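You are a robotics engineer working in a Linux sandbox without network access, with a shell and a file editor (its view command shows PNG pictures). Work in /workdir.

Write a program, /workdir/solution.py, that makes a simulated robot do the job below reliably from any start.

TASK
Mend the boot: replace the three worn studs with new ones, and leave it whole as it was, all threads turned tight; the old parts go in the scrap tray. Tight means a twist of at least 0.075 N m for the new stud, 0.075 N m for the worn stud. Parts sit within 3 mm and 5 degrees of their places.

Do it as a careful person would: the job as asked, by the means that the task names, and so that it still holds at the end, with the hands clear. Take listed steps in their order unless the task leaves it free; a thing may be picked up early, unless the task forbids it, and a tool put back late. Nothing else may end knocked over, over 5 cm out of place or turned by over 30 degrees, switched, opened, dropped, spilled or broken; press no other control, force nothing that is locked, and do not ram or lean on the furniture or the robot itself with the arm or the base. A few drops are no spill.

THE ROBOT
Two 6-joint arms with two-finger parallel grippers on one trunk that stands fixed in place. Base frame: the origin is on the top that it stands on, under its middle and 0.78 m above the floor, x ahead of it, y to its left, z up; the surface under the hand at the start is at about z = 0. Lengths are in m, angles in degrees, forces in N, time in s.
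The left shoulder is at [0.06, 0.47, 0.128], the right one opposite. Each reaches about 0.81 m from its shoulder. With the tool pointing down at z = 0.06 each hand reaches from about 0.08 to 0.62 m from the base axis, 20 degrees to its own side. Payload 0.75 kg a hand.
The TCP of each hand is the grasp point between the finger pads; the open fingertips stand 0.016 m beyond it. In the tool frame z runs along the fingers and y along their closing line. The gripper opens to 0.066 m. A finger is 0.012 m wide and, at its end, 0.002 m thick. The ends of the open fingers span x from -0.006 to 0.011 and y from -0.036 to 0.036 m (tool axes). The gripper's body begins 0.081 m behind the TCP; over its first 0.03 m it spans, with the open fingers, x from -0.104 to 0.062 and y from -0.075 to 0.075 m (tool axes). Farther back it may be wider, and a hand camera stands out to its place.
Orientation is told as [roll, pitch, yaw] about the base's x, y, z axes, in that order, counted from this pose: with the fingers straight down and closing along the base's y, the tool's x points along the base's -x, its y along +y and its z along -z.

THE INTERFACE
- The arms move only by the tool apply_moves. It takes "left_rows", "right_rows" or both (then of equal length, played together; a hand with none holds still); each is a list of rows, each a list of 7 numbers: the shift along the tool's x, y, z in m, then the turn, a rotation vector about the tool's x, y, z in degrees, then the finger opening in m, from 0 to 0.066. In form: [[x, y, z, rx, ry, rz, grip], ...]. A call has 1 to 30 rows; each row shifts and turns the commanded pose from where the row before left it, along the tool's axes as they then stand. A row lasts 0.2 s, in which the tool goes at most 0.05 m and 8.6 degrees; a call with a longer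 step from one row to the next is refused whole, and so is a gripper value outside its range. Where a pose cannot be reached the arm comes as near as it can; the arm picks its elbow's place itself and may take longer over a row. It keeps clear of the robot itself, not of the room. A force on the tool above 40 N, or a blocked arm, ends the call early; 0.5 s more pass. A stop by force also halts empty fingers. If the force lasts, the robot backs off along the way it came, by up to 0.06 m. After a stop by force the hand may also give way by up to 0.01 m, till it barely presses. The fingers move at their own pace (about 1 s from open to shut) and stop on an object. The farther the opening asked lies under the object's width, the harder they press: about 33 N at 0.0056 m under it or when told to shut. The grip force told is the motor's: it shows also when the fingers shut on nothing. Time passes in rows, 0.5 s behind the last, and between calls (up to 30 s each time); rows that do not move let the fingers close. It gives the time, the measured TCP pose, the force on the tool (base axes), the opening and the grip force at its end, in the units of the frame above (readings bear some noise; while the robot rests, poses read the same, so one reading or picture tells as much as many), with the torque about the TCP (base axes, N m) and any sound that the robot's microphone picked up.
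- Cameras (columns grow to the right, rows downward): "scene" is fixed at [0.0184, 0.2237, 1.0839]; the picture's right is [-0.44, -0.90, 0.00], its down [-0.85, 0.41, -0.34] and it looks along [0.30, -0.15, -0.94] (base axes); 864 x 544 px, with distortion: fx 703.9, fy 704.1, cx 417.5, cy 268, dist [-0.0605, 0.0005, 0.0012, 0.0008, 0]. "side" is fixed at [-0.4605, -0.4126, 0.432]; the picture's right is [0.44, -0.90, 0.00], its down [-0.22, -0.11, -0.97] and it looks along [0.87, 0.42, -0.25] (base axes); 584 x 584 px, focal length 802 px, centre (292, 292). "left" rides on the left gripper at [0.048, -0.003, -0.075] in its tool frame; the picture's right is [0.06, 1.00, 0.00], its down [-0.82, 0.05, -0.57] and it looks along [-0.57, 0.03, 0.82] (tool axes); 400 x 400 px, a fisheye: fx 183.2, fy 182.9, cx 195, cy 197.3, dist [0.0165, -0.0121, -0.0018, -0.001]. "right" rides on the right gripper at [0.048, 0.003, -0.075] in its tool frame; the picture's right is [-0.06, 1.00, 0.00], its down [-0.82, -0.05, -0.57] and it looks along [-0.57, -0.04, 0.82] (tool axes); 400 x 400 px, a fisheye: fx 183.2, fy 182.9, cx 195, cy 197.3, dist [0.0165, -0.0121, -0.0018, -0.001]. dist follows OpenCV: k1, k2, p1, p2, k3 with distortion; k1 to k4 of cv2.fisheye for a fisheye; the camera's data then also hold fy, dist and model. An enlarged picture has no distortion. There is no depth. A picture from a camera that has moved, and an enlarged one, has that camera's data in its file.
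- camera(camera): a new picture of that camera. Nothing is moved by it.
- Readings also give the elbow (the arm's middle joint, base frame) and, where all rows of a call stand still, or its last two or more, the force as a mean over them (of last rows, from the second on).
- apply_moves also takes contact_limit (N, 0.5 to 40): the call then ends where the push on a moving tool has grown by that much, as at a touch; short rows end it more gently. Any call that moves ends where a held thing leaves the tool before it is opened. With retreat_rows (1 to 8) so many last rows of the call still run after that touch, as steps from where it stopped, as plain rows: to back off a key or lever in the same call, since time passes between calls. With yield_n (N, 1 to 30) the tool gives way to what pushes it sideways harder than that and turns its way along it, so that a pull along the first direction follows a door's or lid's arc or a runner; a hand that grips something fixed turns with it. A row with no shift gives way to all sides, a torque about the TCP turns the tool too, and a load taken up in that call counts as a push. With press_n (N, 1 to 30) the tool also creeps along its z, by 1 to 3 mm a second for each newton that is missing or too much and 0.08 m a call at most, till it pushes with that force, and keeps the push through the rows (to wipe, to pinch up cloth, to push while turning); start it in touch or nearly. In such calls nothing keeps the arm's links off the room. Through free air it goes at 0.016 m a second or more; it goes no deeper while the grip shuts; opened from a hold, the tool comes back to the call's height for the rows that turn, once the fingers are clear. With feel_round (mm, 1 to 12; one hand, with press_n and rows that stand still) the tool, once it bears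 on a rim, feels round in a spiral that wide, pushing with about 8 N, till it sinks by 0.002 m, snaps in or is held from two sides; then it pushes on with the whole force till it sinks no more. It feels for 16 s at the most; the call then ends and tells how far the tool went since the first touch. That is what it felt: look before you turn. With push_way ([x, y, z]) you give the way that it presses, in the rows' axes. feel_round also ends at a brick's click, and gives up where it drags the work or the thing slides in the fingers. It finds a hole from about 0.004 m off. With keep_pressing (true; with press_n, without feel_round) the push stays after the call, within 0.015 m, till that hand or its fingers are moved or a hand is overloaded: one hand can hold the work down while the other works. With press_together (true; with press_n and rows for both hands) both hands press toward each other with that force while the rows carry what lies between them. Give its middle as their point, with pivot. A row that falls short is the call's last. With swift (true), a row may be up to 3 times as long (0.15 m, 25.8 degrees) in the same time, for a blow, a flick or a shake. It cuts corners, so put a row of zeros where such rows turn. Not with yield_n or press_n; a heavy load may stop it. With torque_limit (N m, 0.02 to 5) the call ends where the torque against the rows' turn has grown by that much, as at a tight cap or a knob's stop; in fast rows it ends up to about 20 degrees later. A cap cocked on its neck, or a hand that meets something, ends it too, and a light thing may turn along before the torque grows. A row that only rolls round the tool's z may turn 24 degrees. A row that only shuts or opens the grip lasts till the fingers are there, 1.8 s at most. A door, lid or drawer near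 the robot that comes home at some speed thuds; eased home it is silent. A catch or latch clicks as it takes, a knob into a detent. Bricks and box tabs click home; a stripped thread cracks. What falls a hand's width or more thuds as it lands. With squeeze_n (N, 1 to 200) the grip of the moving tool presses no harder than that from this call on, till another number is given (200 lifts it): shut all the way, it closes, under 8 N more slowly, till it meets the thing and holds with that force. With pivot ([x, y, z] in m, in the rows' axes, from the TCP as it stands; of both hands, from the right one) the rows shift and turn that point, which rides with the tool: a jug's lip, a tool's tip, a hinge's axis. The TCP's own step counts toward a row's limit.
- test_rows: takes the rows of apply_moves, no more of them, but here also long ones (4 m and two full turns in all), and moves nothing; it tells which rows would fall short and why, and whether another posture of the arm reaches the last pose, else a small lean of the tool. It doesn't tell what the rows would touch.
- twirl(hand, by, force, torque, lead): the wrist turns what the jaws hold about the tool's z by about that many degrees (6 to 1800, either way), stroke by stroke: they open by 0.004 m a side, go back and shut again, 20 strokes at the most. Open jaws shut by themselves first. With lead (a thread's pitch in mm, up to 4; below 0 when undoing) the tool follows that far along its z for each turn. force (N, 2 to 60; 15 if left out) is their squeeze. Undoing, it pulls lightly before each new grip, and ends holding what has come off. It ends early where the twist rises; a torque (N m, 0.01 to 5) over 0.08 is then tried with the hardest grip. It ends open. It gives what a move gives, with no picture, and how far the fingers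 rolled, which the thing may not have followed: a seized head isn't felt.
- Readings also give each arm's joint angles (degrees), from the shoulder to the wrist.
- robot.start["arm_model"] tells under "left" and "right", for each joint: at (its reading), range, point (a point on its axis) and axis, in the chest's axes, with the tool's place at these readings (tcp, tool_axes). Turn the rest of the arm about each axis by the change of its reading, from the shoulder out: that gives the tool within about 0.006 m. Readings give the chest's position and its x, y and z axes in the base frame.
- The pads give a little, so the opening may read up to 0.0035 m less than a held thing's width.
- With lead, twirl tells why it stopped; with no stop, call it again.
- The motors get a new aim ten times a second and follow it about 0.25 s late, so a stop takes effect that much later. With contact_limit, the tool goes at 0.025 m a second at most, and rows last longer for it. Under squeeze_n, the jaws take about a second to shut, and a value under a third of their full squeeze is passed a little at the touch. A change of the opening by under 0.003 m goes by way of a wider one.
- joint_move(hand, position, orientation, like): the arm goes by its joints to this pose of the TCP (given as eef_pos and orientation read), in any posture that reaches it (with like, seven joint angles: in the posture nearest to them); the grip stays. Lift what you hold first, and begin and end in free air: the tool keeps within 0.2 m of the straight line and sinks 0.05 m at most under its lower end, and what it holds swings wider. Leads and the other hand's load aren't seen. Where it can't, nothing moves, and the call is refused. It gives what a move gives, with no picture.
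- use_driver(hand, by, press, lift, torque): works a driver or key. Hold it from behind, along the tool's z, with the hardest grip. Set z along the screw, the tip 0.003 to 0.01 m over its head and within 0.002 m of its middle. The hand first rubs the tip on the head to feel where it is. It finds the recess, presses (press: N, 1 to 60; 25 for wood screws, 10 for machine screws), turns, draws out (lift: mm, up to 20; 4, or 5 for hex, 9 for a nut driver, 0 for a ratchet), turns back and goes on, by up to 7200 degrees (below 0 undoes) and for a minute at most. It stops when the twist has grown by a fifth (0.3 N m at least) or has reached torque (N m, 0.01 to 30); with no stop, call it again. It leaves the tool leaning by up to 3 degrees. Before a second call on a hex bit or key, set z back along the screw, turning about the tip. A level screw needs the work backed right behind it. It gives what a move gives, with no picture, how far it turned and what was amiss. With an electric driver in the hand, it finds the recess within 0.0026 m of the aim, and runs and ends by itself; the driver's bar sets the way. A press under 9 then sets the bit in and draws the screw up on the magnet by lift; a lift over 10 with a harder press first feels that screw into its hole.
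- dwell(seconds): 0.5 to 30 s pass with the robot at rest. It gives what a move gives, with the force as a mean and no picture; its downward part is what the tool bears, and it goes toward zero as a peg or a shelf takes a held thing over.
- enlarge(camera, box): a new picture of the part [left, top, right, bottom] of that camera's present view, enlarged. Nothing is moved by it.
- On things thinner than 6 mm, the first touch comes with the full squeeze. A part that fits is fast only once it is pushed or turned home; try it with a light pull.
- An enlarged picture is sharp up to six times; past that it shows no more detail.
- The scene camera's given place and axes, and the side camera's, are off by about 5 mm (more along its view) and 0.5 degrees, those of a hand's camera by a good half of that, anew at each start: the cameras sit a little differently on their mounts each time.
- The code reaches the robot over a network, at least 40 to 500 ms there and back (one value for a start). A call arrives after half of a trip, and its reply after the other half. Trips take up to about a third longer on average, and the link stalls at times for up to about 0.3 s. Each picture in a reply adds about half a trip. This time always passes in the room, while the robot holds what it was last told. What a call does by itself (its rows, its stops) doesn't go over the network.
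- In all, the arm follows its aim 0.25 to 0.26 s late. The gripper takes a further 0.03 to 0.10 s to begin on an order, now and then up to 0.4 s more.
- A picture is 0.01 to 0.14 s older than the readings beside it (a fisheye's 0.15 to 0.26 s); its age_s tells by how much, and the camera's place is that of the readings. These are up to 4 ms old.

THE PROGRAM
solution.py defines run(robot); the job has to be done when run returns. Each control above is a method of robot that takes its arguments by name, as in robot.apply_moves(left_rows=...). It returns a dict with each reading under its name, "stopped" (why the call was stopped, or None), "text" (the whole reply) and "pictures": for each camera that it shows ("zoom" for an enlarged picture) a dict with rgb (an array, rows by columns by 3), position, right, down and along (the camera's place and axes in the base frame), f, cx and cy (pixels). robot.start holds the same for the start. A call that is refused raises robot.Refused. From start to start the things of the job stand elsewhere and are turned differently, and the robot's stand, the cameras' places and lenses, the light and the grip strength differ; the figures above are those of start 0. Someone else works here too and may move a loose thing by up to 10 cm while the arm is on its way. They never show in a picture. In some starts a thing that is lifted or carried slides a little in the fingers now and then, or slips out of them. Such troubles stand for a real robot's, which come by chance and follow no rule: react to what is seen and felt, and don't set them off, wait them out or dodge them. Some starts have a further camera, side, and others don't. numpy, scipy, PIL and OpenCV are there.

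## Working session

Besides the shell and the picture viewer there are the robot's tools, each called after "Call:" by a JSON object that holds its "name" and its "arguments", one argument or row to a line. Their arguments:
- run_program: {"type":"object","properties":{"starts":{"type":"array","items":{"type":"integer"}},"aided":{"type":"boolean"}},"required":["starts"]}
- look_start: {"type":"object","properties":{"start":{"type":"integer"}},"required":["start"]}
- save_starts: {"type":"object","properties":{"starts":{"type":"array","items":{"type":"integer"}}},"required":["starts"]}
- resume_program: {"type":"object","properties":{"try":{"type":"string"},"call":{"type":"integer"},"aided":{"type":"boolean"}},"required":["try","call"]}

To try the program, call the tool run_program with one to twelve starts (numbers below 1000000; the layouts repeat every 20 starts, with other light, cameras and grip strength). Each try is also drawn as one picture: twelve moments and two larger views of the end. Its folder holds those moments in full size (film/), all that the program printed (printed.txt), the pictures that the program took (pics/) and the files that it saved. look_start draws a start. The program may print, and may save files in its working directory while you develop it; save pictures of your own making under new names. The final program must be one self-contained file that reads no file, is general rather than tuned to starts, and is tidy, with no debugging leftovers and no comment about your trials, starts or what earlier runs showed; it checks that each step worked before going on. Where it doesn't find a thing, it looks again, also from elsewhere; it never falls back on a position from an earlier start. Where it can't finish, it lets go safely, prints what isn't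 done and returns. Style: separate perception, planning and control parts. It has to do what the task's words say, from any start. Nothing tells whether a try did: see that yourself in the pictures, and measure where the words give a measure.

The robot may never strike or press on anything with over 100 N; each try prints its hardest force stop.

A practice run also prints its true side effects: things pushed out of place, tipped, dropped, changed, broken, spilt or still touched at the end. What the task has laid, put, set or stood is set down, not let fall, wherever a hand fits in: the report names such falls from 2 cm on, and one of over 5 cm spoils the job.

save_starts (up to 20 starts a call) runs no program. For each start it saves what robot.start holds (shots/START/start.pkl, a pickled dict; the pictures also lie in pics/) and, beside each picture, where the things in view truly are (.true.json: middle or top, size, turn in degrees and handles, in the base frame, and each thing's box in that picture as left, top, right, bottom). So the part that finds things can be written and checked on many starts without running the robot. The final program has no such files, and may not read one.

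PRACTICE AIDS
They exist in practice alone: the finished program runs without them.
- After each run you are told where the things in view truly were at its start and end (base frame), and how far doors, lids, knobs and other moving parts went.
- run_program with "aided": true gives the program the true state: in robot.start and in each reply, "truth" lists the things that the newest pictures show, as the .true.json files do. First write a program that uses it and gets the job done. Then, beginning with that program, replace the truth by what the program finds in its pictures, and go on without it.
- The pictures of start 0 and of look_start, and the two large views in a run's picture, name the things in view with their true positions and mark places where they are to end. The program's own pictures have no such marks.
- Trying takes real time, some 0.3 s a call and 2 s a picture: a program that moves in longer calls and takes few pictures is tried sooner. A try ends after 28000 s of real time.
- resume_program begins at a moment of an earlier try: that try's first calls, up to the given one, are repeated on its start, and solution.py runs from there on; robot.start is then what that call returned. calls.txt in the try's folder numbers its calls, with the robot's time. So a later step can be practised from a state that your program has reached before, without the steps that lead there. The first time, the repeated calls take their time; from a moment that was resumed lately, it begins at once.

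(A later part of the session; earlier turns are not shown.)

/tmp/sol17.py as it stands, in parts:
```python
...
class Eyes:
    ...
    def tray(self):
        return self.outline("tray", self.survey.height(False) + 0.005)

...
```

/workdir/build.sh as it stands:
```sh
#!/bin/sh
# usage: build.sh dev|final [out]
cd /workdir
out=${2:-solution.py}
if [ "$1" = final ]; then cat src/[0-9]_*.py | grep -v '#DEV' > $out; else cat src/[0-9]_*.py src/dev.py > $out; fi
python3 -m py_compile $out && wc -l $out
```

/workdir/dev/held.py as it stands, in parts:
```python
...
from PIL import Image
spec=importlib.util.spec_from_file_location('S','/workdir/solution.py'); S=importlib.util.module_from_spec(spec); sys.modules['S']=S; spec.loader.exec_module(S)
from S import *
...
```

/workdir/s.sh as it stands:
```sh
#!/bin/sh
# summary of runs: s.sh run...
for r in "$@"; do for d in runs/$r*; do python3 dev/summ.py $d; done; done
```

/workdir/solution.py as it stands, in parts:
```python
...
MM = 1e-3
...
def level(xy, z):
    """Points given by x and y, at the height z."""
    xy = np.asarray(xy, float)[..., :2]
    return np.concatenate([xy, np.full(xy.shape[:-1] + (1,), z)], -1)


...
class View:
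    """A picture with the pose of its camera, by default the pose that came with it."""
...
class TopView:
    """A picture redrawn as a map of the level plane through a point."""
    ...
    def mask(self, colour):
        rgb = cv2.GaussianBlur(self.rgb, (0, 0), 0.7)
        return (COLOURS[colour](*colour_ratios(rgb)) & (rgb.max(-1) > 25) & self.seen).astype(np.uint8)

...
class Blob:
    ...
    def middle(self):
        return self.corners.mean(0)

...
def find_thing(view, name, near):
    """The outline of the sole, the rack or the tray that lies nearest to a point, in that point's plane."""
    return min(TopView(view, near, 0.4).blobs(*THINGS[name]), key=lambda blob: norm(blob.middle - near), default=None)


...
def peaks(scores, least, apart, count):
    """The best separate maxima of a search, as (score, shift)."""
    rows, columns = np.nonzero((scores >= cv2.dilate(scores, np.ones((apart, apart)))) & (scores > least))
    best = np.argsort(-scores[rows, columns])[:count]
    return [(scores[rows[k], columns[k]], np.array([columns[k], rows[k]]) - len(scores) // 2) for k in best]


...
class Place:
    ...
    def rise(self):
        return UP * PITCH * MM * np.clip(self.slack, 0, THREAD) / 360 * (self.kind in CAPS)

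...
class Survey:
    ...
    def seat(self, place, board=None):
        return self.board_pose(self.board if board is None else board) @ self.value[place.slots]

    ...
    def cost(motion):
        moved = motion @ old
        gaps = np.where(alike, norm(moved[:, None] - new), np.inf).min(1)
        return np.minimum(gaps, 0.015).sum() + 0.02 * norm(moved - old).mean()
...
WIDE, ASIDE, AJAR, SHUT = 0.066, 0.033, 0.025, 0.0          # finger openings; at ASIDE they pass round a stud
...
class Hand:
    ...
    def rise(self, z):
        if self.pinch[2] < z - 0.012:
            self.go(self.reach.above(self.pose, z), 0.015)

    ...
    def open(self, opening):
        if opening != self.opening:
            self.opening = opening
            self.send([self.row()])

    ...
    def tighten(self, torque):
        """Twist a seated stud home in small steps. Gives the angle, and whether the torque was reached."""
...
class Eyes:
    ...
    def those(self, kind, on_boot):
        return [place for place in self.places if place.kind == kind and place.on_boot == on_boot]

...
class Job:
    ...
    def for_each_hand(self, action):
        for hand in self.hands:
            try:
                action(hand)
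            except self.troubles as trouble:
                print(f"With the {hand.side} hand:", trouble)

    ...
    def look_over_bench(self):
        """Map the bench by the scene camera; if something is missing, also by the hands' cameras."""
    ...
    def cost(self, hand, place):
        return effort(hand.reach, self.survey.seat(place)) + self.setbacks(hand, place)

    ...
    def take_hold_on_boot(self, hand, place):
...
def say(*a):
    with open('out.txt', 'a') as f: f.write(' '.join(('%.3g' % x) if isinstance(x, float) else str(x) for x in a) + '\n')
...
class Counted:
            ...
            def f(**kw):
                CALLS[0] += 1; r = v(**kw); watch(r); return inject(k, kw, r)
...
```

Call:
{"name": "run_program", "arguments": {
  "starts": [602,811,816,820,825,830,839,847],
  "aided": true
}}

```text
start 602: the program ran to its end; ended at 988 s after 537 calls; force stops 0; side effects: none; picture: runs/029_start602/film.png
truly, at the start (base frame, m): new stud middle [0.405, 0.035, 0.148], turned 180.0 degrees; new stud middle [0.255, 0.09, 0.032], turned 180.0 degrees; new stud middle [0.255, 0.043, 0.032], turned 180.0 degrees; new stud middle [0.35, -0.091, 0.148], turned 180.0 degrees; new stud middle [0.412, -0.151, 0.148], turned 180.0 degrees; new stud middle [0.255, -0.004, 0.032], turned 180.0 degrees; worn stud middle [0.36, 0.035, 0.145], turned 180.0 degrees; worn stud middle [0.414, -0.091, 0.145], turned 180.0 degrees; worn stud middle [0.352, -0.151, 0.145], turned 180.0 degrees; scrap tray top [0.268, -0.19, 0.016], turned 180.0 degrees; black football boot middle [0.383, -0.071, 0.078], turned 180.0 degrees; scrap tray middle [0.268, -0.19, 0.023], turned 180.0 degrees; iron last middle [0.33, -0.07, 0.051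], turned 180.0 degrees; microfibre cloth middle [0.37, 0.57, 0.006]; sponge middle [0.29, 0.3, 0.016]; loafer middle [0.36, -0.42, 0.042], turned 0.0 degrees
truly, at the end (base frame, m): new stud middle [0.405, 0.035, 0.148], turned 180.0 degrees; new stud middle [0.36, 0.035, 0.148], turned -155.0 degrees; new stud middle [0.414, -0.091, 0.148], turned -99.0 degrees; new stud middle [0.35, -0.091, 0.148], turned 180.0 degrees; new stud middle [0.412, -0.151, 0.148], turned 180.0 degrees; new stud middle [0.352, -0.151, 0.148], turned -158.0 degrees; worn stud middle [0.275, -0.222, 0.024], turned 23.0 degrees; worn stud middle [0.259, -0.185, 0.024], turned -67.0 degrees; worn stud middle [0.249, -0.231, 0.024], turned -20.0 degrees; scrap tray top [0.268, -0.19, 0.016], turned 180.0 degrees; loafer middle [0.36, -0.42, 0.042], turned 0.0 degrees; loafer middle [0.36, -0.54, 0.042], turned 0.0 degrees; microfibre cloth middle [0.37, 0.57, 0.006]; sponge middle [0.29, 0.3, 0.016]; nail brush middle [0.45, 0.3, 0.017], turned 10.0 degrees; spray bottle trigger middle [0.616, 0.262, 0.225], turned to -0.0 degrees (shut 0.0, open 20.0)
truly, parts that move: spray bottle trigger turns from 0 (shut) to 20 (open) degrees: -0 at the start, -0 to -0 on the way, -0 at the end; middle drawer of the bench slides from 0 (shut) to 360 (open) mm: 0 at the start, 0 to 0 on the way, 0 at the end
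The boot is mended.

start 811: the program ran to its end; ended at 1019 s after 559 calls; force stops 0; side effects: none; picture: runs/029_start811/film.png
truly, at the start (base frame, m): new stud middle [0.405, 0.135, 0.148], turned 180.0 degrees; new stud middle [0.255, 0.19, 0.032], turned 180.0 degrees; new stud middle [0.255, 0.143, 0.032], turned 180.0 degrees; new stud middle [0.35, 0.009, 0.148], turned 180.0 degrees; new stud middle [0.412, -0.051, 0.148], turned 180.0 degrees; new stud middle [0.255, 0.096, 0.032], turned 180.0 degrees; worn stud middle [0.36, 0.135, 0.145], turned 180.0 degrees; worn stud middle [0.414, 0.009, 0.145], turned 180.0 degrees; worn stud middle [0.352, -0.051, 0.145], turned 180.0 degrees; scrap tray top [0.268, -0.09, 0.016], turned 180.0 degrees; black football boot middle [0.383, 0.029, 0.078], turned 180.0 degrees; scrap tray middle [0.268, -0.09, 0.023], turned 180.0 degrees; iron last middle [0.33, 0.03, 0.051], turned 180.0 degrees; loafer middle [0.36, -0.32, 0.042], turned 0.0 degrees; sponge middle [0.29, 0.4, 0.016]; nail brush middle [0.45, 0.4, 0.017], turned 10.0 degrees
truly, at the end (base frame, m): new stud middle [0.405, 0.135, 0.148], turned 180.0 degrees; new stud middle [0.414, 0.009, 0.148], turned -152.0 degrees; new stud middle [0.36, 0.135, 0.148], turned 92.0 degrees; new stud middle [0.35, 0.009, 0.148], turned 180.0 degrees; new stud middle [0.412, -0.051, 0.148], turned 180.0 degrees; new stud middle [0.352, -0.051, 0.148], turned -164.0 degrees; worn stud middle [0.26, -0.058, 0.026], turned 110.0 degrees; worn stud middle [0.262, -0.082, 0.024], turned 126.0 degrees; worn stud middle [0.258, -0.117, 0.026], turned -59.0 degrees; scrap tray top [0.268, -0.09, 0.016], turned 180.0 degrees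; loafer middle [0.36, -0.44, 0.042], turned 0.0 degrees; sponge middle [0.29, 0.4, 0.016]; loafer middle [0.36, -0.32, 0.042], turned 0.0 degrees; nail brush middle [0.45, 0.4, 0.017], turned 10.0 degrees; microfibre cloth middle [0.37, 0.67, 0.006]; water jug middle [0.635, 0.52, 0.09], turned -70.0 degrees
The boot is mended.

start 816: the program ran to its end; ended at 923 s after 523 calls; force stops 0; side effects: none; picture: runs/029_start816/film.png
truly, at the start (base frame, m): new stud middle [0.405, 0.235, 0.148], turned 180.0 degrees; new stud middle [0.255, 0.29, 0.032], turned 180.0 degrees; new stud middle [0.255, 0.243, 0.032], turned 180.0 degrees; new stud middle [0.35, 0.109, 0.148], turned 180.0 degrees; new stud middle [0.412, 0.049, 0.148], turned 180.0 degrees; new stud middle [0.255, 0.196, 0.032], turned 180.0 degrees; worn stud middle [0.36, 0.235, 0.145], turned 180.0 degrees; worn stud middle [0.414, 0.109, 0.145], turned 180.0 degrees; worn stud middle [0.352, 0.049, 0.145], turned 180.0 degrees; scrap tray top [0.268, 0.01, 0.016], turned 180.0 degrees; black football boot middle [0.383, 0.129, 0.078], turned 180.0 degrees; iron last middle [0.33, 0.13, 0.051], turned 180.0 degrees; loafer middle [0.36, -0.34, 0.042], turned 0.0 degrees; scrap tray middle [0.268, 0.01, 0.023], turned 180.0 degrees; loafer middle [0.36, -0.22, 0.042], turned 0.0 degrees; sponge middle [0.29, 0.5, 0.016]
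truly, at the end (base frame, m): new stud middle [0.404, 0.235, 0.148], turned -180.0 degrees; new stud middle [0.352, 0.049, 0.148], turned -140.0 degrees; new stud middle [0.359, 0.235, 0.148], turned 122.0 degrees; new stud middle [0.35, 0.109, 0.148], turned -180.0 degrees; new stud middle [0.412, 0.049, 0.148], turned -180.0 degrees; new stud middle [0.414, 0.109, 0.148], turned 109.0 degrees; worn stud middle [0.261, 0.033, 0.026], turned -36.0 degrees; worn stud middle [0.259, 0.001, 0.026], turned 53.0 degrees; worn stud middle [0.279, -0.019, 0.026], turned 54.0 degrees; scrap tray top [0.268, 0.01, 0.016], turned -180.0 degrees; sponge middle [0.29, 0.5, 0.016]; loafer middle [0.36, -0.34, 0.042], turned 0.0 degrees; spray bottle trigger middle [0.616, 0.463, 0.225], turned to -0.0 degrees (shut 0.0, open 20.0); nail brush middle [0.45, 0.5, 0.017], turned 10.0 degrees; loafer middle [0.36, -0.22, 0.042], turned 0.0 degrees; black football boot middle [0.383, 0.13, 0.078], turned -180.0 degrees
truly, parts that move: spray bottle trigger turns from 0 (shut) to 20 (open) degrees: -0 at the start, -0 to -0 on the way, -0 at the end; middle drawer of the bench slides from 0 (shut) to 360 (open) mm: 0 at the start, 0 to 0 on the way, 0 at the end
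The boot is mended.

start 820: the program ran to its end; ended at 991 s after 546 calls; force stops 0; side effects: none; picture: runs/029_start820/film.png
truly, at the start (base frame, m): new stud middle [0.405, 0.035, 0.148], turned 180.0 degrees; new stud middle [0.255, 0.09, 0.032], turned 180.0 degrees; new stud middle [0.255, 0.043, 0.032], turned 180.0 degrees; new stud middle [0.35, -0.091, 0.148], turned 180.0 degrees; new stud middle [0.412, -0.151, 0.148], turned 180.0 degrees; new stud middle [0.255, -0.004, 0.032], turned 180.0 degrees; worn stud middle [0.36, 0.035, 0.145], turned 180.0 degrees; worn stud middle [0.414, -0.091, 0.145], turned 180.0 degrees; worn stud middle [0.352, -0.151, 0.145], turned 180.0 degrees; scrap tray top [0.268, -0.19, 0.016], turned 180.0 degrees; black football boot middle [0.383, -0.071, 0.078], turned 180.0 degrees; scrap tray middle [0.268, -0.19, 0.023], turned 180.0 degrees; iron last middle [0.33, -0.07, 0.051], turned 180.0 degrees; loafer middle [0.36, -0.42, 0.042], turned 0.0 degrees; sponge middle [0.29, 0.3, 0.016]; spray bottle trigger middle [0.616, 0.262, 0.225], turned to -0.0 degrees (shut 0.0, open 20.0)
truly, at the end (base frame, m): new stud middle [0.405, 0.035, 0.148], turned 180.0 degrees; new stud middle [0.36, 0.035, 0.148], turned -155.0 degrees; new stud middle [0.353, -0.151, 0.148], turned -98.0 degrees; new stud middle [0.351, -0.091, 0.148], turned 180.0 degrees; new stud middle [0.413, -0.151, 0.148], turned 180.0 degrees; new stud middle [0.415, -0.091, 0.148], turned -173.0 degrees; worn stud middle [0.276, -0.16, 0.024], turned 13.0 degrees; worn stud middle [0.257, -0.19, 0.026], turned -65.0 degrees; worn stud middle [0.262, -0.223, 0.026], turned -66.0 degrees; scrap tray top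 [0.269, -0.19, 0.016], turned 180.0 degrees; loafer middle [0.36, -0.42, 0.042], turned 0.0 degrees; loafer middle [0.36, -0.54, 0.042], turned 0.0 degrees; microfibre cloth middle [0.37, 0.57, 0.006]; sponge middle [0.29, 0.3, 0.016]; nail brush middle [0.45, 0.3, 0.017], turned 10.0 degrees; spray bottle trigger middle [0.616, 0.262, 0.225], turned to -0.0 degrees (shut 0.0, open 20.0)
truly, parts that move: spray bottle trigger turns from 0 (shut) to 20 (open) degrees: -0 at the start, -0 to -0 on the way, -0 at the end
The boot is mended.

start 825: the program ran to its end; ended at 1038 s after 517 calls; force stops 0; side effects: none; picture: runs/029_start825/film.png
truly, at the start (base frame, m): new stud middle [0.405, 0.135, 0.148], turned 180.0 degrees; new stud middle [0.255, 0.19, 0.032], turned 180.0 degrees; new stud middle [0.255, 0.143, 0.032], turned 180.0 degrees; new stud middle [0.35, 0.009, 0.148], turned 180.0 degrees; new stud middle [0.412, -0.051, 0.148], turned 180.0 degrees; new stud middle [0.255, 0.096, 0.032], turned 180.0 degrees; worn stud middle [0.36, 0.135, 0.145], turned 180.0 degrees; worn stud middle [0.414, 0.009, 0.145], turned 180.0 degrees; worn stud middle [0.352, -0.051, 0.145], turned 180.0 degrees; scrap tray top [0.268, -0.09, 0.016], turned 180.0 degrees; black football boot middle [0.383, 0.029, 0.078], turned 180.0 degrees; scrap tray middle [0.268, -0.09, 0.023], turned 180.0 degrees; iron last middle [0.33, 0.03, 0.051], turned 180.0 degrees; spray bottle trigger middle [0.616, 0.363, 0.225], turned to -0.0 degrees (shut 0.0, open 20.0); sponge middle [0.29, 0.4, 0.016]; loafer middle [0.36, -0.32, 0.042], turned 0.0 degrees
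truly, at the end (base frame, m): new stud middle [0.405, 0.136, 0.148], turned -180.0 degrees; new stud middle [0.36, 0.136, 0.148], turned -133.0 degrees; new stud middle [0.415, 0.01, 0.148], turned 88.0 degrees; new stud middle [0.351, 0.01, 0.148], turned -180.0 degrees; new stud middle [0.413, -0.05, 0.148], turned -180.0 degrees; new stud middle [0.353, -0.05, 0.148], turned -150.0 degrees; worn stud middle [0.26, -0.056, 0.026], turned 110.0 degrees; worn stud middle [0.262, -0.083, 0.024], turned 125.0 degrees; worn stud middle [0.259, -0.121, 0.026], turned -59.0 degrees; scrap tray top [0.269, -0.09, 0.016], turned -180.0 degrees; loafer middle [0.36, -0.44, 0.042], turned 0.0 degrees; sponge middle [0.29, 0.4, 0.016]; loafer middle [0.36, -0.32, 0.042], turned 0.0 degrees; spray bottle trigger middle [0.616, 0.363, 0.225], turned to -0.0 degrees (shut 0.0, open 20.0); nail brush middle [0.45, 0.4, 0.017], turned 10.0 degrees; microfibre cloth middle [0.37, 0.67, 0.006]
truly, parts that move: spray bottle trigger turns from 0 (shut) to 20 (open) degrees: -0 at the start, -0 to -0 on the way, -0 at the end
The boot is mended.

start 830: the program ran to its end; ended at 978 s after 544 calls; force stops 0; side effects: none; picture: runs/029_start830/film.png
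truly, at the start (base frame, m): new stud middle [0.405, 0.085, 0.148], turned 180.0 degrees; new stud middle [0.255, 0.14, 0.032], turned 180.0 degrees; new stud middle [0.255, 0.093, 0.032], turned 180.0 degrees; new stud middle [0.35, -0.041, 0.148], turned 180.0 degrees; new stud middle [0.412, -0.101, 0.148], turned 180.0 degrees; new stud middle [0.255, 0.046, 0.032], turned 180.0 degrees; worn stud middle [0.36, 0.085, 0.145], turned 180.0 degrees; worn stud middle [0.414, -0.041, 0.145], turned 180.0 degrees; worn stud middle [0.352, -0.101, 0.145], turned 180.0 degrees; scrap tray top [0.268, -0.14, 0.016], turned 180.0 degrees; black football boot middle [0.383, -0.021, 0.078], turned 180.0 degrees; scrap tray middle [0.268, -0.14, 0.023], turned 180.0 degrees; iron last middle [0.33, -0.02, 0.051], turned 180.0 degrees; sponge middle [0.29, 0.35, 0.016]; loafer middle [0.36, -0.37, 0.042], turned 0.0 degrees; spray bottle trigger middle [0.616, 0.312, 0.225], turned to -0.0 degrees (shut 0.0, open 20.0)
truly, at the end (base frame, m): new stud middle [0.405, 0.084, 0.148], turned 180.0 degrees; new stud middle [0.36, 0.084, 0.148], turned -137.0 degrees; new stud middle [0.414, -0.042, 0.148], turned -169.0 degrees; new stud middle [0.35, -0.042, 0.148], turned 180.0 degrees; new stud middle [0.412, -0.102, 0.148], turned 180.0 degrees; new stud middle [0.352, -0.102, 0.148], turned -154.0 degrees; worn stud middle [0.264, -0.116, 0.024], turned 47.0 degrees; worn stud middle [0.26, -0.138, 0.026], turned -91.0 degrees; worn stud middle [0.259, -0.17, 0.026], turned -64.0 degrees; scrap tray top [0.268, -0.14, 0.016], turned 180.0 degrees; loafer middle [0.36, -0.49, 0.042], turned 0.0 degrees; loafer middle [0.36, -0.37, 0.042], turned 0.0 degrees; sponge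 middle [0.29, 0.35, 0.016]; nail brush middle [0.45, 0.35, 0.017], turned 10.0 degrees; microfibre cloth middle [0.37, 0.62, 0.006]; water jug middle [0.635, 0.47, 0.09], turned -70.0 degrees
truly, parts that move: spray bottle trigger turns from 0 (shut) to 20 (open) degrees: -0 at the start, -0 to -0 on the way, -0 at the end
The boot is mended.

start 839: the program ran to its end; ended at 1048 s after 572 calls; force stops 0; side effects: none; picture: runs/029_start839/film.png
truly, at the start (base frame, m): new stud middle [0.405, 0.185, 0.148], turned 180.0 degrees; new stud middle [0.255, 0.24, 0.032], turned 180.0 degrees; new stud middle [0.255, 0.193, 0.032], turned 180.0 degrees; new stud middle [0.35, 0.059, 0.148], turned 180.0 degrees; new stud middle [0.412, -0.001, 0.148], turned 180.0 degrees; new stud middle [0.255, 0.146, 0.032], turned 180.0 degrees; worn stud middle [0.36, 0.185, 0.145], turned 180.0 degrees; worn stud middle [0.414, 0.059, 0.145], turned 180.0 degrees; worn stud middle [0.352, -0.001, 0.145], turned 180.0 degrees; scrap tray top [0.268, -0.04, 0.016], turned 180.0 degrees; black football boot middle [0.383, 0.079, 0.078], turned 180.0 degrees; loafer middle [0.36, -0.39, 0.042], turned 0.0 degrees; iron last middle [0.33, 0.08, 0.051], turned 180.0 degrees; loafer middle [0.36, -0.27, 0.042], turned 0.0 degrees; sponge middle [0.29, 0.45, 0.016]; scrap tray middle [0.268, -0.04, 0.023], turned 180.0 degrees
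truly, at the end (base frame, m): new stud middle [0.404, 0.185, 0.148], turned -180.0 degrees; new stud middle [0.359, 0.185, 0.148], turned -143.0 degrees; new stud middle [0.414, 0.059, 0.148], turned 96.0 degrees; new stud middle [0.35, 0.059, 0.148], turned -180.0 degrees; new stud middle [0.412, -0.001, 0.148], turned -180.0 degrees; new stud middle [0.352, -0.001, 0.148], turned 97.0 degrees; worn stud middle [0.249, -0.024, 0.024], turned 102.0 degrees; worn stud middle [0.259, -0.059, 0.026], turned 110.0 degrees; worn stud middle [0.264, -0.009, 0.024], turned 93.0 degrees; scrap tray top [0.268, -0.04, 0.016], turned 180.0 degrees; sponge middle [0.29, 0.45, 0.016]; loafer middle [0.36, -0.39, 0.042], turned 0.0 degrees; spray bottle trigger middle [0.616, 0.413, 0.225], turned to -0.0 degrees (shut 0.0, open 20.0); nail brush middle [0.45, 0.45, 0.017], turned 10.0 degrees; loafer middle [0.36, -0.27, 0.042], turned 0.0 degrees; microfibre cloth middle [0.37, 0.72, 0.006]
truly, parts that move: spray bottle trigger turns from 0 (shut) to 20 (open) degrees: -0 at the start, -0 to -0 on the way, -0 at the end; middle drawer of the bench slides from 0 (shut) to 360 (open) mm: 0 at the start, 0 to 0 on the way, 0 at the end
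The boot is mended.

start 847: the program ran to its end; ended at 968 s after 515 calls; force stops 0; side effects: none; picture: runs/029_start847/film.png
truly, at the start (base frame, m): new stud middle [0.405, 0.135, 0.148], turned 180.0 degrees; new stud middle [0.255, 0.19, 0.032], turned 180.0 degrees; new stud middle [0.255, 0.143, 0.032], turned 180.0 degrees; new stud middle [0.35, 0.009, 0.148], turned 180.0 degrees; new stud middle [0.412, -0.051, 0.148], turned 180.0 degrees; new stud middle [0.255, 0.096, 0.032], turned 180.0 degrees; worn stud middle [0.36, 0.135, 0.145], turned 180.0 degrees; worn stud middle [0.414, 0.009, 0.145], turned 180.0 degrees; worn stud middle [0.352, -0.051, 0.145], turned 180.0 degrees; scrap tray top [0.268, -0.09, 0.016], turned 180.0 degrees; black football boot middle [0.383, 0.029, 0.078], turned 180.0 degrees; scrap tray middle [0.268, -0.09, 0.023], turned 180.0 degrees; iron last middle [0.33, 0.03, 0.051], turned 180.0 degrees; sponge middle [0.29, 0.4, 0.016]; loafer middle [0.36, -0.32, 0.042], turned 0.0 degrees; spray bottle trigger middle [0.616, 0.362, 0.225], turned to -0.0 degrees (shut 0.0, open 20.0)
truly, at the end (base frame, m): new stud middle [0.405, 0.135, 0.148], turned -180.0 degrees; new stud middle [0.414, 0.009, 0.148], turned -138.0 degrees; new stud middle [0.36, 0.135, 0.148], turned 106.0 degrees; new stud middle [0.35, 0.009, 0.148], turned -180.0 degrees; new stud middle [0.412, -0.051, 0.148], turned -180.0 degrees; new stud middle [0.352, -0.051, 0.148], turned -150.0 degrees; worn stud middle [0.26, -0.057, 0.026], turned 170.0 degrees; worn stud middle [0.258, -0.083, 0.024], turned 120.0 degrees; worn stud middle [0.26, -0.121, 0.026], turned -60.0 degrees; scrap tray top [0.268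, -0.09, 0.016], turned -180.0 degrees; loafer middle [0.36, -0.44, 0.042], turned 0.0 degrees; sponge middle [0.29, 0.4, 0.016]; loafer middle [0.36, -0.32, 0.042], turned 0.0 degrees; spray bottle trigger middle [0.616, 0.362, 0.225], turned to -0.0 degrees (shut 0.0, open 20.0); nail brush middle [0.45, 0.4, 0.017], turned 10.0 degrees; microfibre cloth middle [0.37, 0.67, 0.006]
truly, parts that move: spray bottle trigger turns from 0 (shut) to 20 (open) degrees: -0 at the start, -0 to -0 on the way, -0 at the end
The boot is mended.
```

```bash
cd /workdir && sh s.sh 029; sed -i "s/02\[3-8\]/029/" dev/lagstat.py; python3 dev/lagstat.py | sed 's/np.float64//g'; cat dev/summ.py
```

```text
029_start602 <FAULT ()> 
  Tr p1 p5 Sr Fr Pr h0.57/20 h0.59/20 t0.8,-0.7 tight 
  Tr p1 p9 Sr Fr Pr h0.60/18 h0.61/19 t0.6,-1.3 tight 
  Tl p3 p4 Sl Fl Pl h0.56/20 h0.54/20 t1.0,0.2 t0.2,-0.4 tight <RESULT []>
029_start811 <FAULT ()> 
  Tl p2 p4 Sl Fl Pl h0.62/18 h0.59/19 t1.1,-0.1 t0.7,-0.7 tight 
  Tr p1 p5 Sr Fr Pr h0.54/19 h0.56/20 t0.4,-0.9 tight 
  Tl p6 Sl Fl Pl h0.64/19 h0.63/20 t0.6,-1.8 HEAD-0.382/19 HEAD1.17/19.9 tight <RESULT []>
029_start816 <FAULT ()> 
  Tl p5 Sl Fl Pl h0.55/20 h0.61/20 t1.1,-0.7 tight 
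  Tl p7 Sl Fl Pl h0.56/18 h0.58/18 t0.2,-0.9 tight 
  Tl p3 p4 Sl Fl Pl h0.58/19 h0.54/20 t0.4,-1.7 tight <RESULT []>
029_start820 <FAULT ()> 
  Tr p3 p4 Sr Fr Pr h0.58/21 h0.59/23 t0.3,-0.6 tight 
  Tr p4 Sr Fr Pr h0.60/21 h0.60/22 t0.9,-0.7 tight 
  Tl p8 Sl Fl Pl h0.57/20 h0.60/20 t0.5,-1.2 tight <RESULT []>
029_start825 <FAULT ()> 
  Tl p4 Sl Fl Pl h0.55/19 h0.57/19 t0.6,-0.9 tight 
  Tr p5 Sr Fr Pr h0.57/17 h0.57/17 t0.9,-1.3 tight 
  Tl p1 p5 Sl Fl Pl h0.66/18 h0.69/19 t0.5,-1.8 tight <RESULT []>
029_start830 <FAULT ()> 
  Tr p1 p4 Sr Fr Pr h0.54/20 h0.56/21 t0.3,-1.2 tight 
  Tl p5 Sl Fl Pl h0.61/20 h0.52/22 t0.4,0.6 tight 
  Tr p5 Sr Fr Pr h0.59/20 h0.58/22 t0.6,-1.7 HEAD-0.819/19 tight <RESULT []>
029_start839 <FAULT ()> 
  Tl p1 p6 Sl Fl Pl h0.59/18 h0.62/19 t0.6,-0.3 tight 
  Tl p5 Sl Fl Pl h0.59/19 h0.59/20 t0.5,-0.7 HEAD-0.234/18.7 tight 
  Tl p3 p4 Sl Fl Pl h0.59/19 h0.55/20 t0.3,-2.2 tight <RESULT []>
029_start847 <FAULT ()> 
  Tl p4 Sl Fl Pl h0.53/20 h0.54/21 t0.9,-0.3 tight 
  Tr p1 p7 Sr Fr Pr h0.58/20 h0.57/19 t1.1,-0.9 tight 
  Tl p7 Sl Fl Pl h0.64/19 h0.67/20 t0.3,-1.8 tight <RESULT []>
put 26 free lag top [((7.6), '029_start839'), ((6.5), '029_start839'), ((5.3), '029_start820'), ((4.3), '029_start830'), ((4.2), '029_start811'), ((3.9), '029_start602'), ((3.6), '029_start820'), ((3.1), '029_start847'), ((2.7), '029_start816'), ((2.4), '029_start602')]
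 no touch [((7.6), (8.7), (-0.0), 11, '029_start811'), ((8.4), (9.5), (-1.0), 12, '029_start816'), ((6.7), (9.2), (-2.8), 10, '029_start830'), ((7.6), (8.6), (-0.2), 11, '029_start830'), ((8.4), (9.6), (0.8), 10, '029_start839')]
 end lag pct [2.4 4.5 9.3 9.5 9.6] steps [ 6.5 10.5 12. ]
scrap 24 free lag top [((7.9), '029_start602'), ((7.4), '029_start830'), ((6.8), '029_start820'), ((5.8), '029_start839'), ((4.8), '029_start847'), ((4.5), '029_start847'), ((4.2), '029_start839'), ((4.2), '029_start811'), ((4.0), '029_start816'), ((3.6), '029_start816')]
 no touch [((9.6), (9.6), (3.2), 15, '029_start602')]
 end lag pct [ 4.2  6.8  9.1  9.8 10.4] steps [12. 14. 15.]
029_start820 0.0/2.5/0 0.9/4.7/1 -0.8/4.2/0 -0.9/5.3/1 -4.4/2.9/-1 -5.7/2.8/2 -5.7/4.0/5 157.2
029_start830 0.0/-2.5/-1 0.6/-0.7/-1 -0.7/-0.7/-2 -0.9/0.3/1 -1.1/1.3/-0 -1.6/1.9/1 -1.6/3.1/-1 -1.7/4.2/2 -1.7/5.5/2 -1.6/6.7/-3 151.7
029_start839 0.0/-0.4/-2 -2.0/-1.2/-3 -2.0/-0.0/1 -1.0/2.2/-3 -1.9/2.5/-1 -0.5/5.1/-3 -0.4/6.4/-3 -1.4/6.6/-3 -1.9/7.3/-3 -2.0/8.4/1 150.3
029_start839 0.0/-4.2/-2 5.3/2.3/1 2.1/0.3/-1 1.1/0.5/0 1.3/1.9/1 0.1/1.9/2 0.0/3.0/3 0.0/4.2/1 -0.1/5.3/4 148.7
import sys,re
d=sys.argv[1]; out=[d.split('/')[1]]; pulls=[]
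num=lambda l:[float(x) for x in re.findall(r'-?\d+\.?\d*(?:e[-+]\d+)?',l)]
for l in open(d+'/out.txt'):
    w=l.split()
    if not w: continue
    if w[0]=='===': out.append({'take':'\n  T','scrap':'S','fetch':'F','put':'P'}.get(w[1],w[1])+('l' if 'left' in l else 'r'))
    elif w[0]=='held': n=num(l); out.append('h%.2f/%.0f'%(n[0],n[3]))
    elif w[0]=='touched': n=num(l); out.append('t%.1f,%.1f'%((n[0]**2+n[1]**2)**.5,n[2]))
    elif w[0]=='tight': out.append('tight' if 'True' in l else 'LOOSE')
    elif w[0]=='headroom': out.append('HEAD%s/%s'%(w[1],w[2]))
    elif w[0]=='pull' and float(w[1])>.6: out.append('p%.0f'%float(w[1]))
    elif w[0] in('TROUBLE','RESULT','FAULT') or (w[0]=='MOVED' and 'stud' not in l): out.append('<'+' '.join(w)+'>')
    elif 'thud' in l or 'crack' in l: out.append('<SOUND>')
print(' '.join(out))
```

View /workdir/runs/029_start839/film.png

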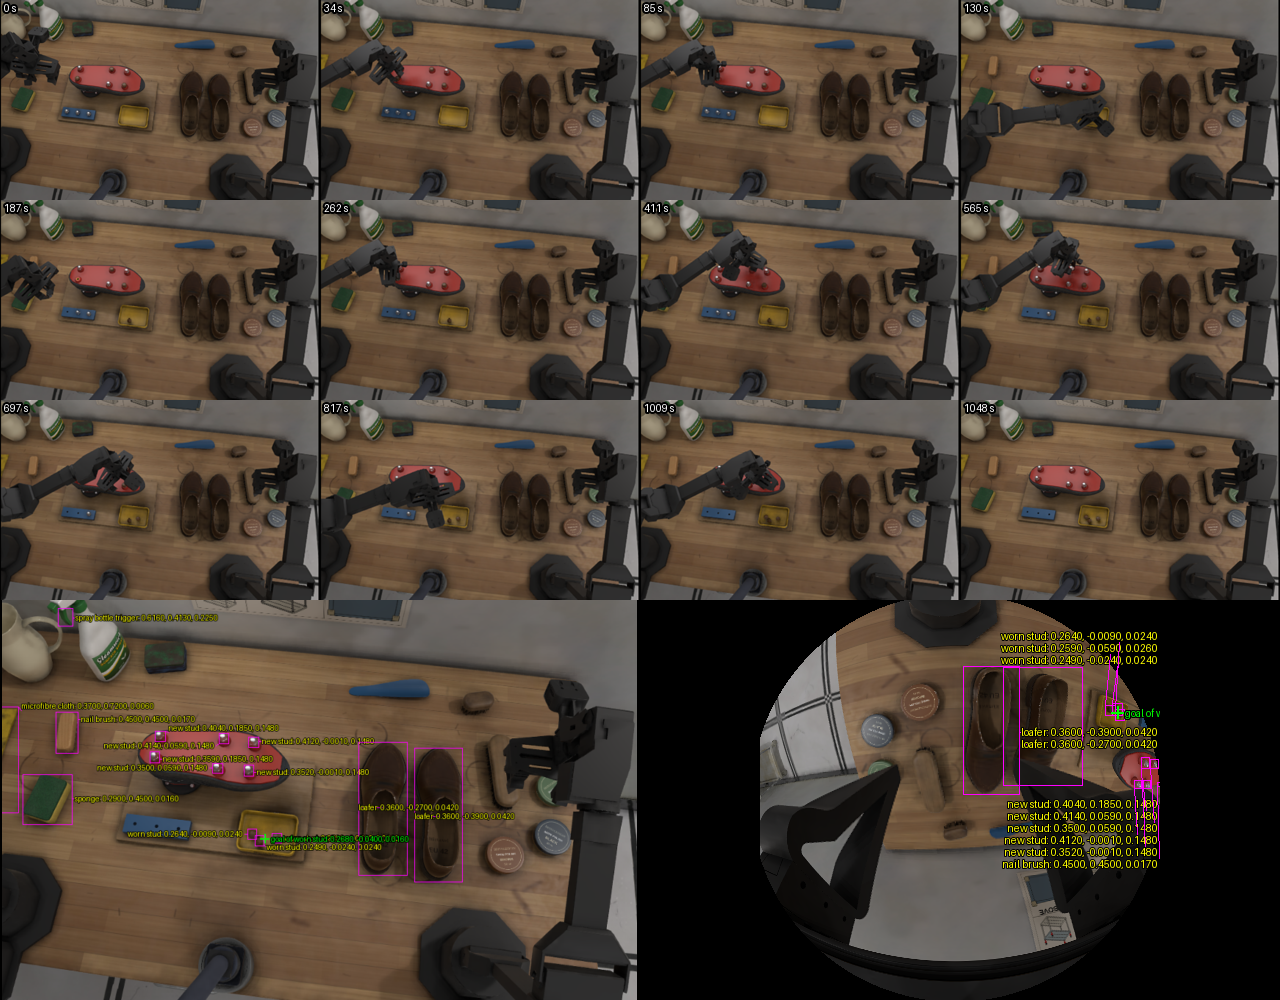

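```bash
cd /workdir && sh build.sh dev && cat >> solution.py <<'E'


def run(robot):
    robot = Counted(robot)
    job = Job(robot)
    job.look_over_bench()
    for place in job.eyes.those("new", True):
        hand = min(job.hands, key=lambda hand: job.cost(hand, place))
        say("=== check", hand.side, job.survey.seat(place) / MM)
        job.take_hold_on_boot(hand, place)
        say("=== tighten")
        say(hand.tighten(0.12))
        hand.open(ASIDE)
        hand.rise(job.travel_height)
    job.for_each_hand(job.park)
E
```

```text
1972 solution.py
```

Call:
{"name": "run_program", "arguments": {
  "starts": [811,820],
  "aided": true
}}

```text
start 811: the program ran to its end; ended at 108 s after 81 calls; force stops 0; side effects: none; picture: runs/030_start811/film.png
truly, at the start (base frame, m): new stud middle [0.405, 0.135, 0.148], turned 180.0 degrees; new stud middle [0.255, 0.19, 0.032], turned 180.0 degrees; new stud middle [0.255, 0.143, 0.032], turned 180.0 degrees; new stud middle [0.35, 0.009, 0.148], turned 180.0 degrees; new stud middle [0.412, -0.051, 0.148], turned 180.0 degrees; new stud middle [0.255, 0.096, 0.032], turned 180.0 degrees; worn stud middle [0.36, 0.135, 0.145], turned 180.0 degrees; worn stud middle [0.414, 0.009, 0.145], turned 180.0 degrees; worn stud middle [0.352, -0.051, 0.145], turned 180.0 degrees; scrap tray top [0.268, -0.09, 0.016], turned 180.0 degrees; black football boot middle [0.383, 0.029, 0.078], turned 180.0 degrees; scrap tray middle [0.268, -0.09, 0.023], turned 180.0 degrees; iron last middle [0.33, 0.03, 0.051], turned 180.0 degrees; loafer middle [0.36, -0.32, 0.042], turned 0.0 degrees; sponge middle [0.29, 0.4, 0.016]; nail brush middle [0.45, 0.4, 0.017], turned 10.0 degrees
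truly, at the end (base frame, m): new stud middle [0.405, 0.135, 0.148], turned 180.0 degrees; new stud middle [0.255, 0.19, 0.032], turned 180.0 degrees; new stud middle [0.255, 0.143, 0.032], turned 180.0 degrees; new stud middle [0.35, 0.009, 0.148], turned 180.0 degrees; new stud middle [0.412, -0.051, 0.148], turned 180.0 degrees; new stud middle [0.255, 0.096, 0.032], turned 180.0 degrees; worn stud middle [0.36, 0.135, 0.145], turned 180.0 degrees; worn stud middle [0.414, 0.009, 0.145], turned 180.0 degrees; worn stud middle [0.352, -0.051, 0.145], turned 180.0 degrees; scrap tray top [0.268, -0.09, 0.016], turned 180.0 degrees; loafer middle [0.36, -0.44, 0.042], turned 0.0 degrees; sponge middle [0.29, 0.4, 0.016]; loafer middle [0.36, -0.32, 0.042], turned 0.0 degrees; nail brush middle [0.45, 0.4, 0.017], turned 10.0 degrees; microfibre cloth middle [0.37, 0.67, 0.006]; water jug middle [0.635, 0.52, 0.09], turned -70.0 degrees

start 820: the program ran to its end; ended at 108 s after 80 calls; force stops 0; side effects: none; picture: runs/030_start820/film.png
truly, at the start (base frame, m): new stud middle [0.405, 0.035, 0.148], turned 180.0 degrees; new stud middle [0.255, 0.09, 0.032], turned 180.0 degrees; new stud middle [0.255, 0.043, 0.032], turned 180.0 degrees; new stud middle [0.35, -0.091, 0.148], turned 180.0 degrees; new stud middle [0.412, -0.151, 0.148], turned 180.0 degrees; new stud middle [0.255, -0.004, 0.032], turned 180.0 degrees; worn stud middle [0.36, 0.035, 0.145], turned 180.0 degrees; worn stud middle [0.414, -0.091, 0.145], turned 180.0 degrees; worn stud middle [0.352, -0.151, 0.145], turned 180.0 degrees; scrap tray top [0.268, -0.19, 0.016], turned 180.0 degrees; black football boot middle [0.383, -0.071, 0.078], turned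 180.0 degrees; scrap tray middle [0.268, -0.19, 0.023], turned 180.0 degrees; iron last middle [0.33, -0.07, 0.051], turned 180.0 degrees; loafer middle [0.36, -0.42, 0.042], turned 0.0 degrees; sponge middle [0.29, 0.3, 0.016]; spray bottle trigger middle [0.616, 0.262, 0.225], turned to -0.0 degrees (shut 0.0, open 20.0)
truly, at the end (base frame, m): new stud middle [0.404, 0.035, 0.148], turned 180.0 degrees; new stud middle [0.255, 0.09, 0.032], turned 180.0 degrees; new stud middle [0.255, 0.043, 0.032], turned 180.0 degrees; new stud middle [0.35, -0.091, 0.148], turned 180.0 degrees; new stud middle [0.412, -0.151, 0.148], turned 180.0 degrees; new stud middle [0.255, -0.004, 0.032], turned 180.0 degrees; worn stud middle [0.359, 0.035, 0.145], turned 180.0 degrees; worn stud middle [0.414, -0.091, 0.145], turned 180.0 degrees; worn stud middle [0.352, -0.151, 0.145], turned 180.0 degrees; scrap tray top [0.268, -0.19, 0.016], turned 180.0 degrees; loafer middle [0.36, -0.42, 0.042], turned 0.0 degrees; loafer middle [0.36, -0.54, 0.042], turned 0.0 degrees; microfibre cloth middle [0.37, 0.57, 0.006]; sponge middle [0.29, 0.3, 0.016]; nail brush middle [0.45, 0.3, 0.017], turned 10.0 degrees; spray bottle trigger middle [0.616, 0.262, 0.225], turned to -0.0 degrees (shut 0.0, open 20.0)
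truly, parts that move: spray bottle trigger turns from 0 (shut) to 20 (open) degrees: -0 at the start, -0 to -0 on the way, -0 at the end
```

```bash
cd /workdir && sh build.sh dev; for d in runs/030_start811 runs/030_start820; do awk '/=== tighten/{f=1} /^\(/{print; f=0} f&&/#/' $d/out.txt | sed -e 's/.*lean/L/; s/F \[[^]]*\]//; s/[][(),]//g'; done; echo; grep -B9 "tight True" runs/029_start811/out.txt | grep "#\|tight" | sed -e 's/.*lean/L/; s/F \[[^]]*\]//; s/[][(),]//g'
```

```text
1972 solution.py
L 1.8 w59 el42 g15.4  Tz -0.01  'new ' 0.35 0.009 0.148 -180.0 0 
L 1.8 w60 el42 g15.4  Tz 0.15  'new ' 0.35 0.009 0.148 180.0 0 
L 1.8 w62 el42 g15.4  Tz 0.21  'new ' 0.35 0.009 0.148 180.0 0 
np.float642.5 True
L 0.1 w-45 el69 g15.8  Tz 0.01  'new ' 0.405 0.135 0.148 -180.0 0 
L 0.1 w-44 el69 g15.8  Tz 0.22  'new ' 0.405 0.135 0.148 180.0 0 
L 0.1 w-43 el69 g15.9  Tz 0.30  'new ' 0.405 0.135 0.148 180.0 0 
np.float642.3000000000000043 True
L 1.9 w46 el41 g15.7  Tz 0.06  'new ' 0.412 -0.051 0.148 180.0 0 
L 1.9 w47 el42 g15.7  Tz 0.12  'new ' 0.412 -0.051 0.148 180.0 0 
L 1.9 w48 el42 g15.8  Tz 0.24  'new ' 0.412 -0.051 0.148 180.0 0 
np.float642.299999999999997 True
L 0.6 w42 el67 g15.6  Tz -0.03  'new ' 0.412 -0.151 0.148 180.0 0 
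L 0.6 w42 el67 g15.6  Tz 0.11  'new ' 0.412 -0.151 0.148 180.0 0 
L 0.6 w44 el67 g15.6  Tz 0.23  'new ' 0.412 -0.151 0.148 180.0 0 
L 0.5 w46 el67 g15.7  Tz 0.33  'new ' 0.412 -0.151 0.148 180.0 0 
np.float643.799999999999997 True
L 0.2 w-7 el67 g15.6  Tz 0.01  'new ' 0.35 -0.091 0.148 180.0 0 
L 0.0 w-6 el67 g15.6  Tz 0.25  'new ' 0.35 -0.091 0.148 180.0 0 
L 0.2 w-5 el67 g15.7  Tz 0.26  'new ' 0.35 -0.091 0.148 180.0 0 
np.float642.1000000000000005 True
L 5.1 w-50 el41 g15.6  Tz 0.04  'new ' 0.405 0.035 0.148 180.0 0 
L 5.1 w-50 el41 g15.6  Tz 0.23  'new ' 0.404 0.035 0.148 180.0 0 
L 5.1 w-48 el41 g15.9  Tz 0.33  'new ' 0.404 0.035 0.148 180.0 0 
np.float641.8999999999999986 True

L 0.6 w-92 el79 g15.5  Tz 0.11  'new ' 0.36 0.135 0.148 102.0 0 
L 0.6 w-90 el79 g15.5  Tz 0.11  'new ' 0.36 0.135 0.148 100.0 0 
L 0.6 w-88 el80 g15.5  Tz 0.11  'new ' 0.36 0.135 0.148 99.0 0 
L 0.5 w-86 el80 g15.5  Tz 0.13  'new ' 0.36 0.135 0.148 97.0 0 
L 0.6 w-84 el80 g15.5  Tz 0.13  'new ' 0.36 0.135 0.148 96.0 0 
L 0.5 w-82 el80 g15.5  Tz 0.15  'new ' 0.36 0.135 0.148 94.0 0 
L 0.5 w-80 el80 g15.5  Tz 0.19  'new ' 0.36 0.135 0.148 92.0 0 
L 0.5 w-79 el80 g15.6  Tz 0.33  'new ' 0.36 0.135 0.148 92.0 0 
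    tight True 13.2
L 0.4 w-94 el57 g15.3  Tz -0.09  'new ' 0.352 -0.051 0.148 -155.0 0 
L 0.5 w-93 el57 g15.3  Tz 0.15  'new ' 0.352 -0.051 0.148 -155.0 0 
L 0.6 w-91 el57 g15.3  Tz 0.11  'new ' 0.352 -0.051 0.148 -157.0 0 
L 0.5 w-90 el57 g15.3  Tz 0.14  'new ' 0.352 -0.051 0.148 -158.0 0 
L 0.5 w-87 el57 g15.3  Tz 0.14  'new ' 0.352 -0.051 0.148 -160.0 0 
L 0.5 w-86 el57 g15.3  Tz 0.15  'new ' 0.352 -0.051 0.148 -162.0 0 
L 0.5 w-84 el57 g15.3  Tz 0.16  'new ' 0.352 -0.051 0.148 -163.0 0 
L 0.5 w-82 el57 g15.3  Tz 0.25  'new ' 0.352 -0.051 0.148 -164.0 0 
    tight True 11.5
L 11.4 w-93 el43 g16.5  Tz 0.14  'new ' 0.414 0.009 0.148 -141.0 0 
L 11.4 w-91 el43 g16.5  Tz 0.15  'new ' 0.414 0.009 0.148 -143.0 0 
L 11.6 w-89 el43 g16.5  Tz 0.10  'new ' 0.414 0.009 0.148 -145.0 0 
L 11.5 w-87 el43 g16.4  Tz 0.14  'new ' 0.414 0.009 0.148 -146.0 0 
L 11.4 w-85 el43 g16.4  Tz 0.15  'new ' 0.414 0.009 0.148 -148.0 0 
L 11.4 w-83 el43 g16.4  Tz 0.15  'new ' 0.414 0.009 0.148 -150.0 0 
L 11.5 w-81 el43 g16.4  Tz 0.23  'new ' 0.414 0.009 0.148 -152.0 0 
L 11.5 w-80 el43 g16.4  Tz 0.27  'new ' 0.414 0.009 0.148 -152.0 0 
    tight True 15.4
```

```bash
cd /workdir && ls runs/029_start839/pics | tail -12; ls runs/029_start839/pics | wc -l; grep -n "tray" runs/029_start839/out.txt | grep -v "#" | head; sed -n 1,6p runs/029_start839/calls.txt | cut -c1-200; cat runs/029_start839/pics/$(ls runs/029_start839/pics | grep json | tail -1) | head -c 900; ls dev
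```

```text
623_scene.json
623_scene.png
624_zoom.json
624_zoom.png
625_zoom.json
625_zoom.png
626_scene.json
626_scene.png
627_left.json
627_left.png
628_right.json
628_right.png
162
116:    tray [265.  -39.6  28.6] [269.  -40.6  28.6]
126:    over tray 0.653
463:    tray [265.3 -41.6  28. ] [267.3 -41.6  28. ]
471:    over tray 0.712
842:    tray [266.  -41.6  28.5] [268.  -41.6  28.5]
850:    over tray 0.59
1 1.3 s apply_moves
2 4.6 s apply_moves
3 4.8 s camera
4 5.5 s enlarge
5 9.4 s enlarge
6 11.9 s apply_moves
{"position": [0.2542, -0.467, 0.4004], "right": [0.0594, 0.9982, -0.0049], "down": [0.8268, -0.0465, 0.5606], "along": [0.5593, -0.0373, -0.8281], "f": 183.2, "cx": 195.0, "cy": 197.3, "fy": 182.9, "dist": [0.0165, -0.0121, -0.0018, -0.001], "model": "fisheye", "age_s": 0.185}O.pkl
a1.py
a2.py
base.py
c1.py
carry.py
carry0.py
col.py
col2.py
col3.py
e1.py
e2.py
e3.py
e4.py
e5.py
e6.py
e7.py
e8.py
e9.py
est.py
gr.py
held.py
held2.py
k1.py
k2.py
k3.py
k4.py
k5.py
k6.py
k7.py
kin.py
lagstat.py
look.py
looks.py
pull.py
summ.py
t1.py
t2.py
t3.py
t4.py
t5.py
t6.py
vis.py
wid.py
wid2.py
x1.py
x2.py
x3.py
```

```bash
cd /workdir && cat > dev/tray1.py <<'E'
import sys,glob,json,os
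sys.path.insert(0,'/workdir')
import numpy as np, cv2
from PIL import Image
import importlib.util
spec=importlib.util.spec_from_file_location('S','/workdir/solution.py'); S=importlib.util.module_from_spec(spec); spec.loader.exec_module(S)
def load(f):
    p=json.load(open(f)); p['rgb']=np.array(Image.open(f[:-5]+'.png').convert('RGB')); return p
def count(view,tray):
    top=S.TopView(view,S.level(tray.middle,tray.middle[2]-0.004),0.07,0.001)
    cells=np.zeros(top.seen.shape,np.uint8); cv2.fillConvexPoly(cells,top.cells(tray.outline).astype(np.int32),1)
    dark=(cells>0)&(top.mask('yellow')==0)
    d=cv2.distanceTransform(dark.astype(np.uint8),cv2.DIST_L2,3)*top.step
    pk=S.peaks(cv2.GaussianBlur(d,(0,0),1),0.003,15,6)
    return top,dark,pk
ims=[]
for d in sorted(glob.glob('runs/02[789]*')):
    fs=sorted(glob.glob(d+'/pics/*_scene.json'))
    fs=[f for f in fs if 'true' not in f]
    v=S.View(load(fs[-1])); t=S.find_thing(v,'tray',np.array([.3,-.1,.029]))
    if not t: print(d,'none'); continue
    top,dark,pk=count(v,t); print(d[5:],[round(float(p[0])*1e3,1) for p in pk])
    ims.append(np.hstack([top.rgb,np.repeat(dark[...,None]*np.uint8(255),3,2)]))
while len(ims)%5: ims.append(ims[0]*0)
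Image.fromarray(np.vstack([np.hstack(ims[i:i+5]) for i in range(0,len(ims),5)])).save('/tmp/tray.png')
E
python3 dev/tray1.py
```

```text
027_start1 [6.7, 6.6, 4.8]
027_start16 [7.3, 6.7, 6.6, 6.4, 5.5, 5.2]
027_start19 [7.2, 6.9, 6.9, 5.0, 4.8, 3.3]
027_start600 [8.6, 7.0, 5.7, 4.4, 3.6]
027_start602 [8.5, 6.8, 5.3]
027_start610 [6.4, 5.6, 4.4]
027_start612 [6.9, 6.7, 5.0]
027_start616 [7.3, 7.1, 6.6, 6.2, 6.1, 3.9]
027_start619 [5.8, 5.3, 4.8]
027_start627 [6.5, 6.1, 4.9]
028_start1 [7.1, 6.6, 5.3]
028_start602 [7.5, 6.8, 4.9]
028_start612 [6.2, 6.1, 4.9]
028_start627 [6.7, 5.8, 4.1]
028_start701 [6.7, 6.2, 5.0]
028_start703 [6.1, 6.0, 4.6]
028_start706 [6.5, 6.2, 3.7, 3.3]
028_start710 [7.5, 6.3, 5.2]
029_start602 [6.5, 5.8, 4.2]
029_start811 [6.8, 6.4, 4.6]
029_start816 [7.3, 7.2, 6.8, 5.7, 4.5, 3.1]
029_start820 [7.7, 7.0, 5.7]
029_start825 [7.1, 7.1, 5.3]
029_start830 [7.0, 7.0, 5.9]
029_start839 [10.0, 7.8, 7.3, 6.6, 6.2, 5.8]
029_start847 [6.2, 5.8, 4.0]
```

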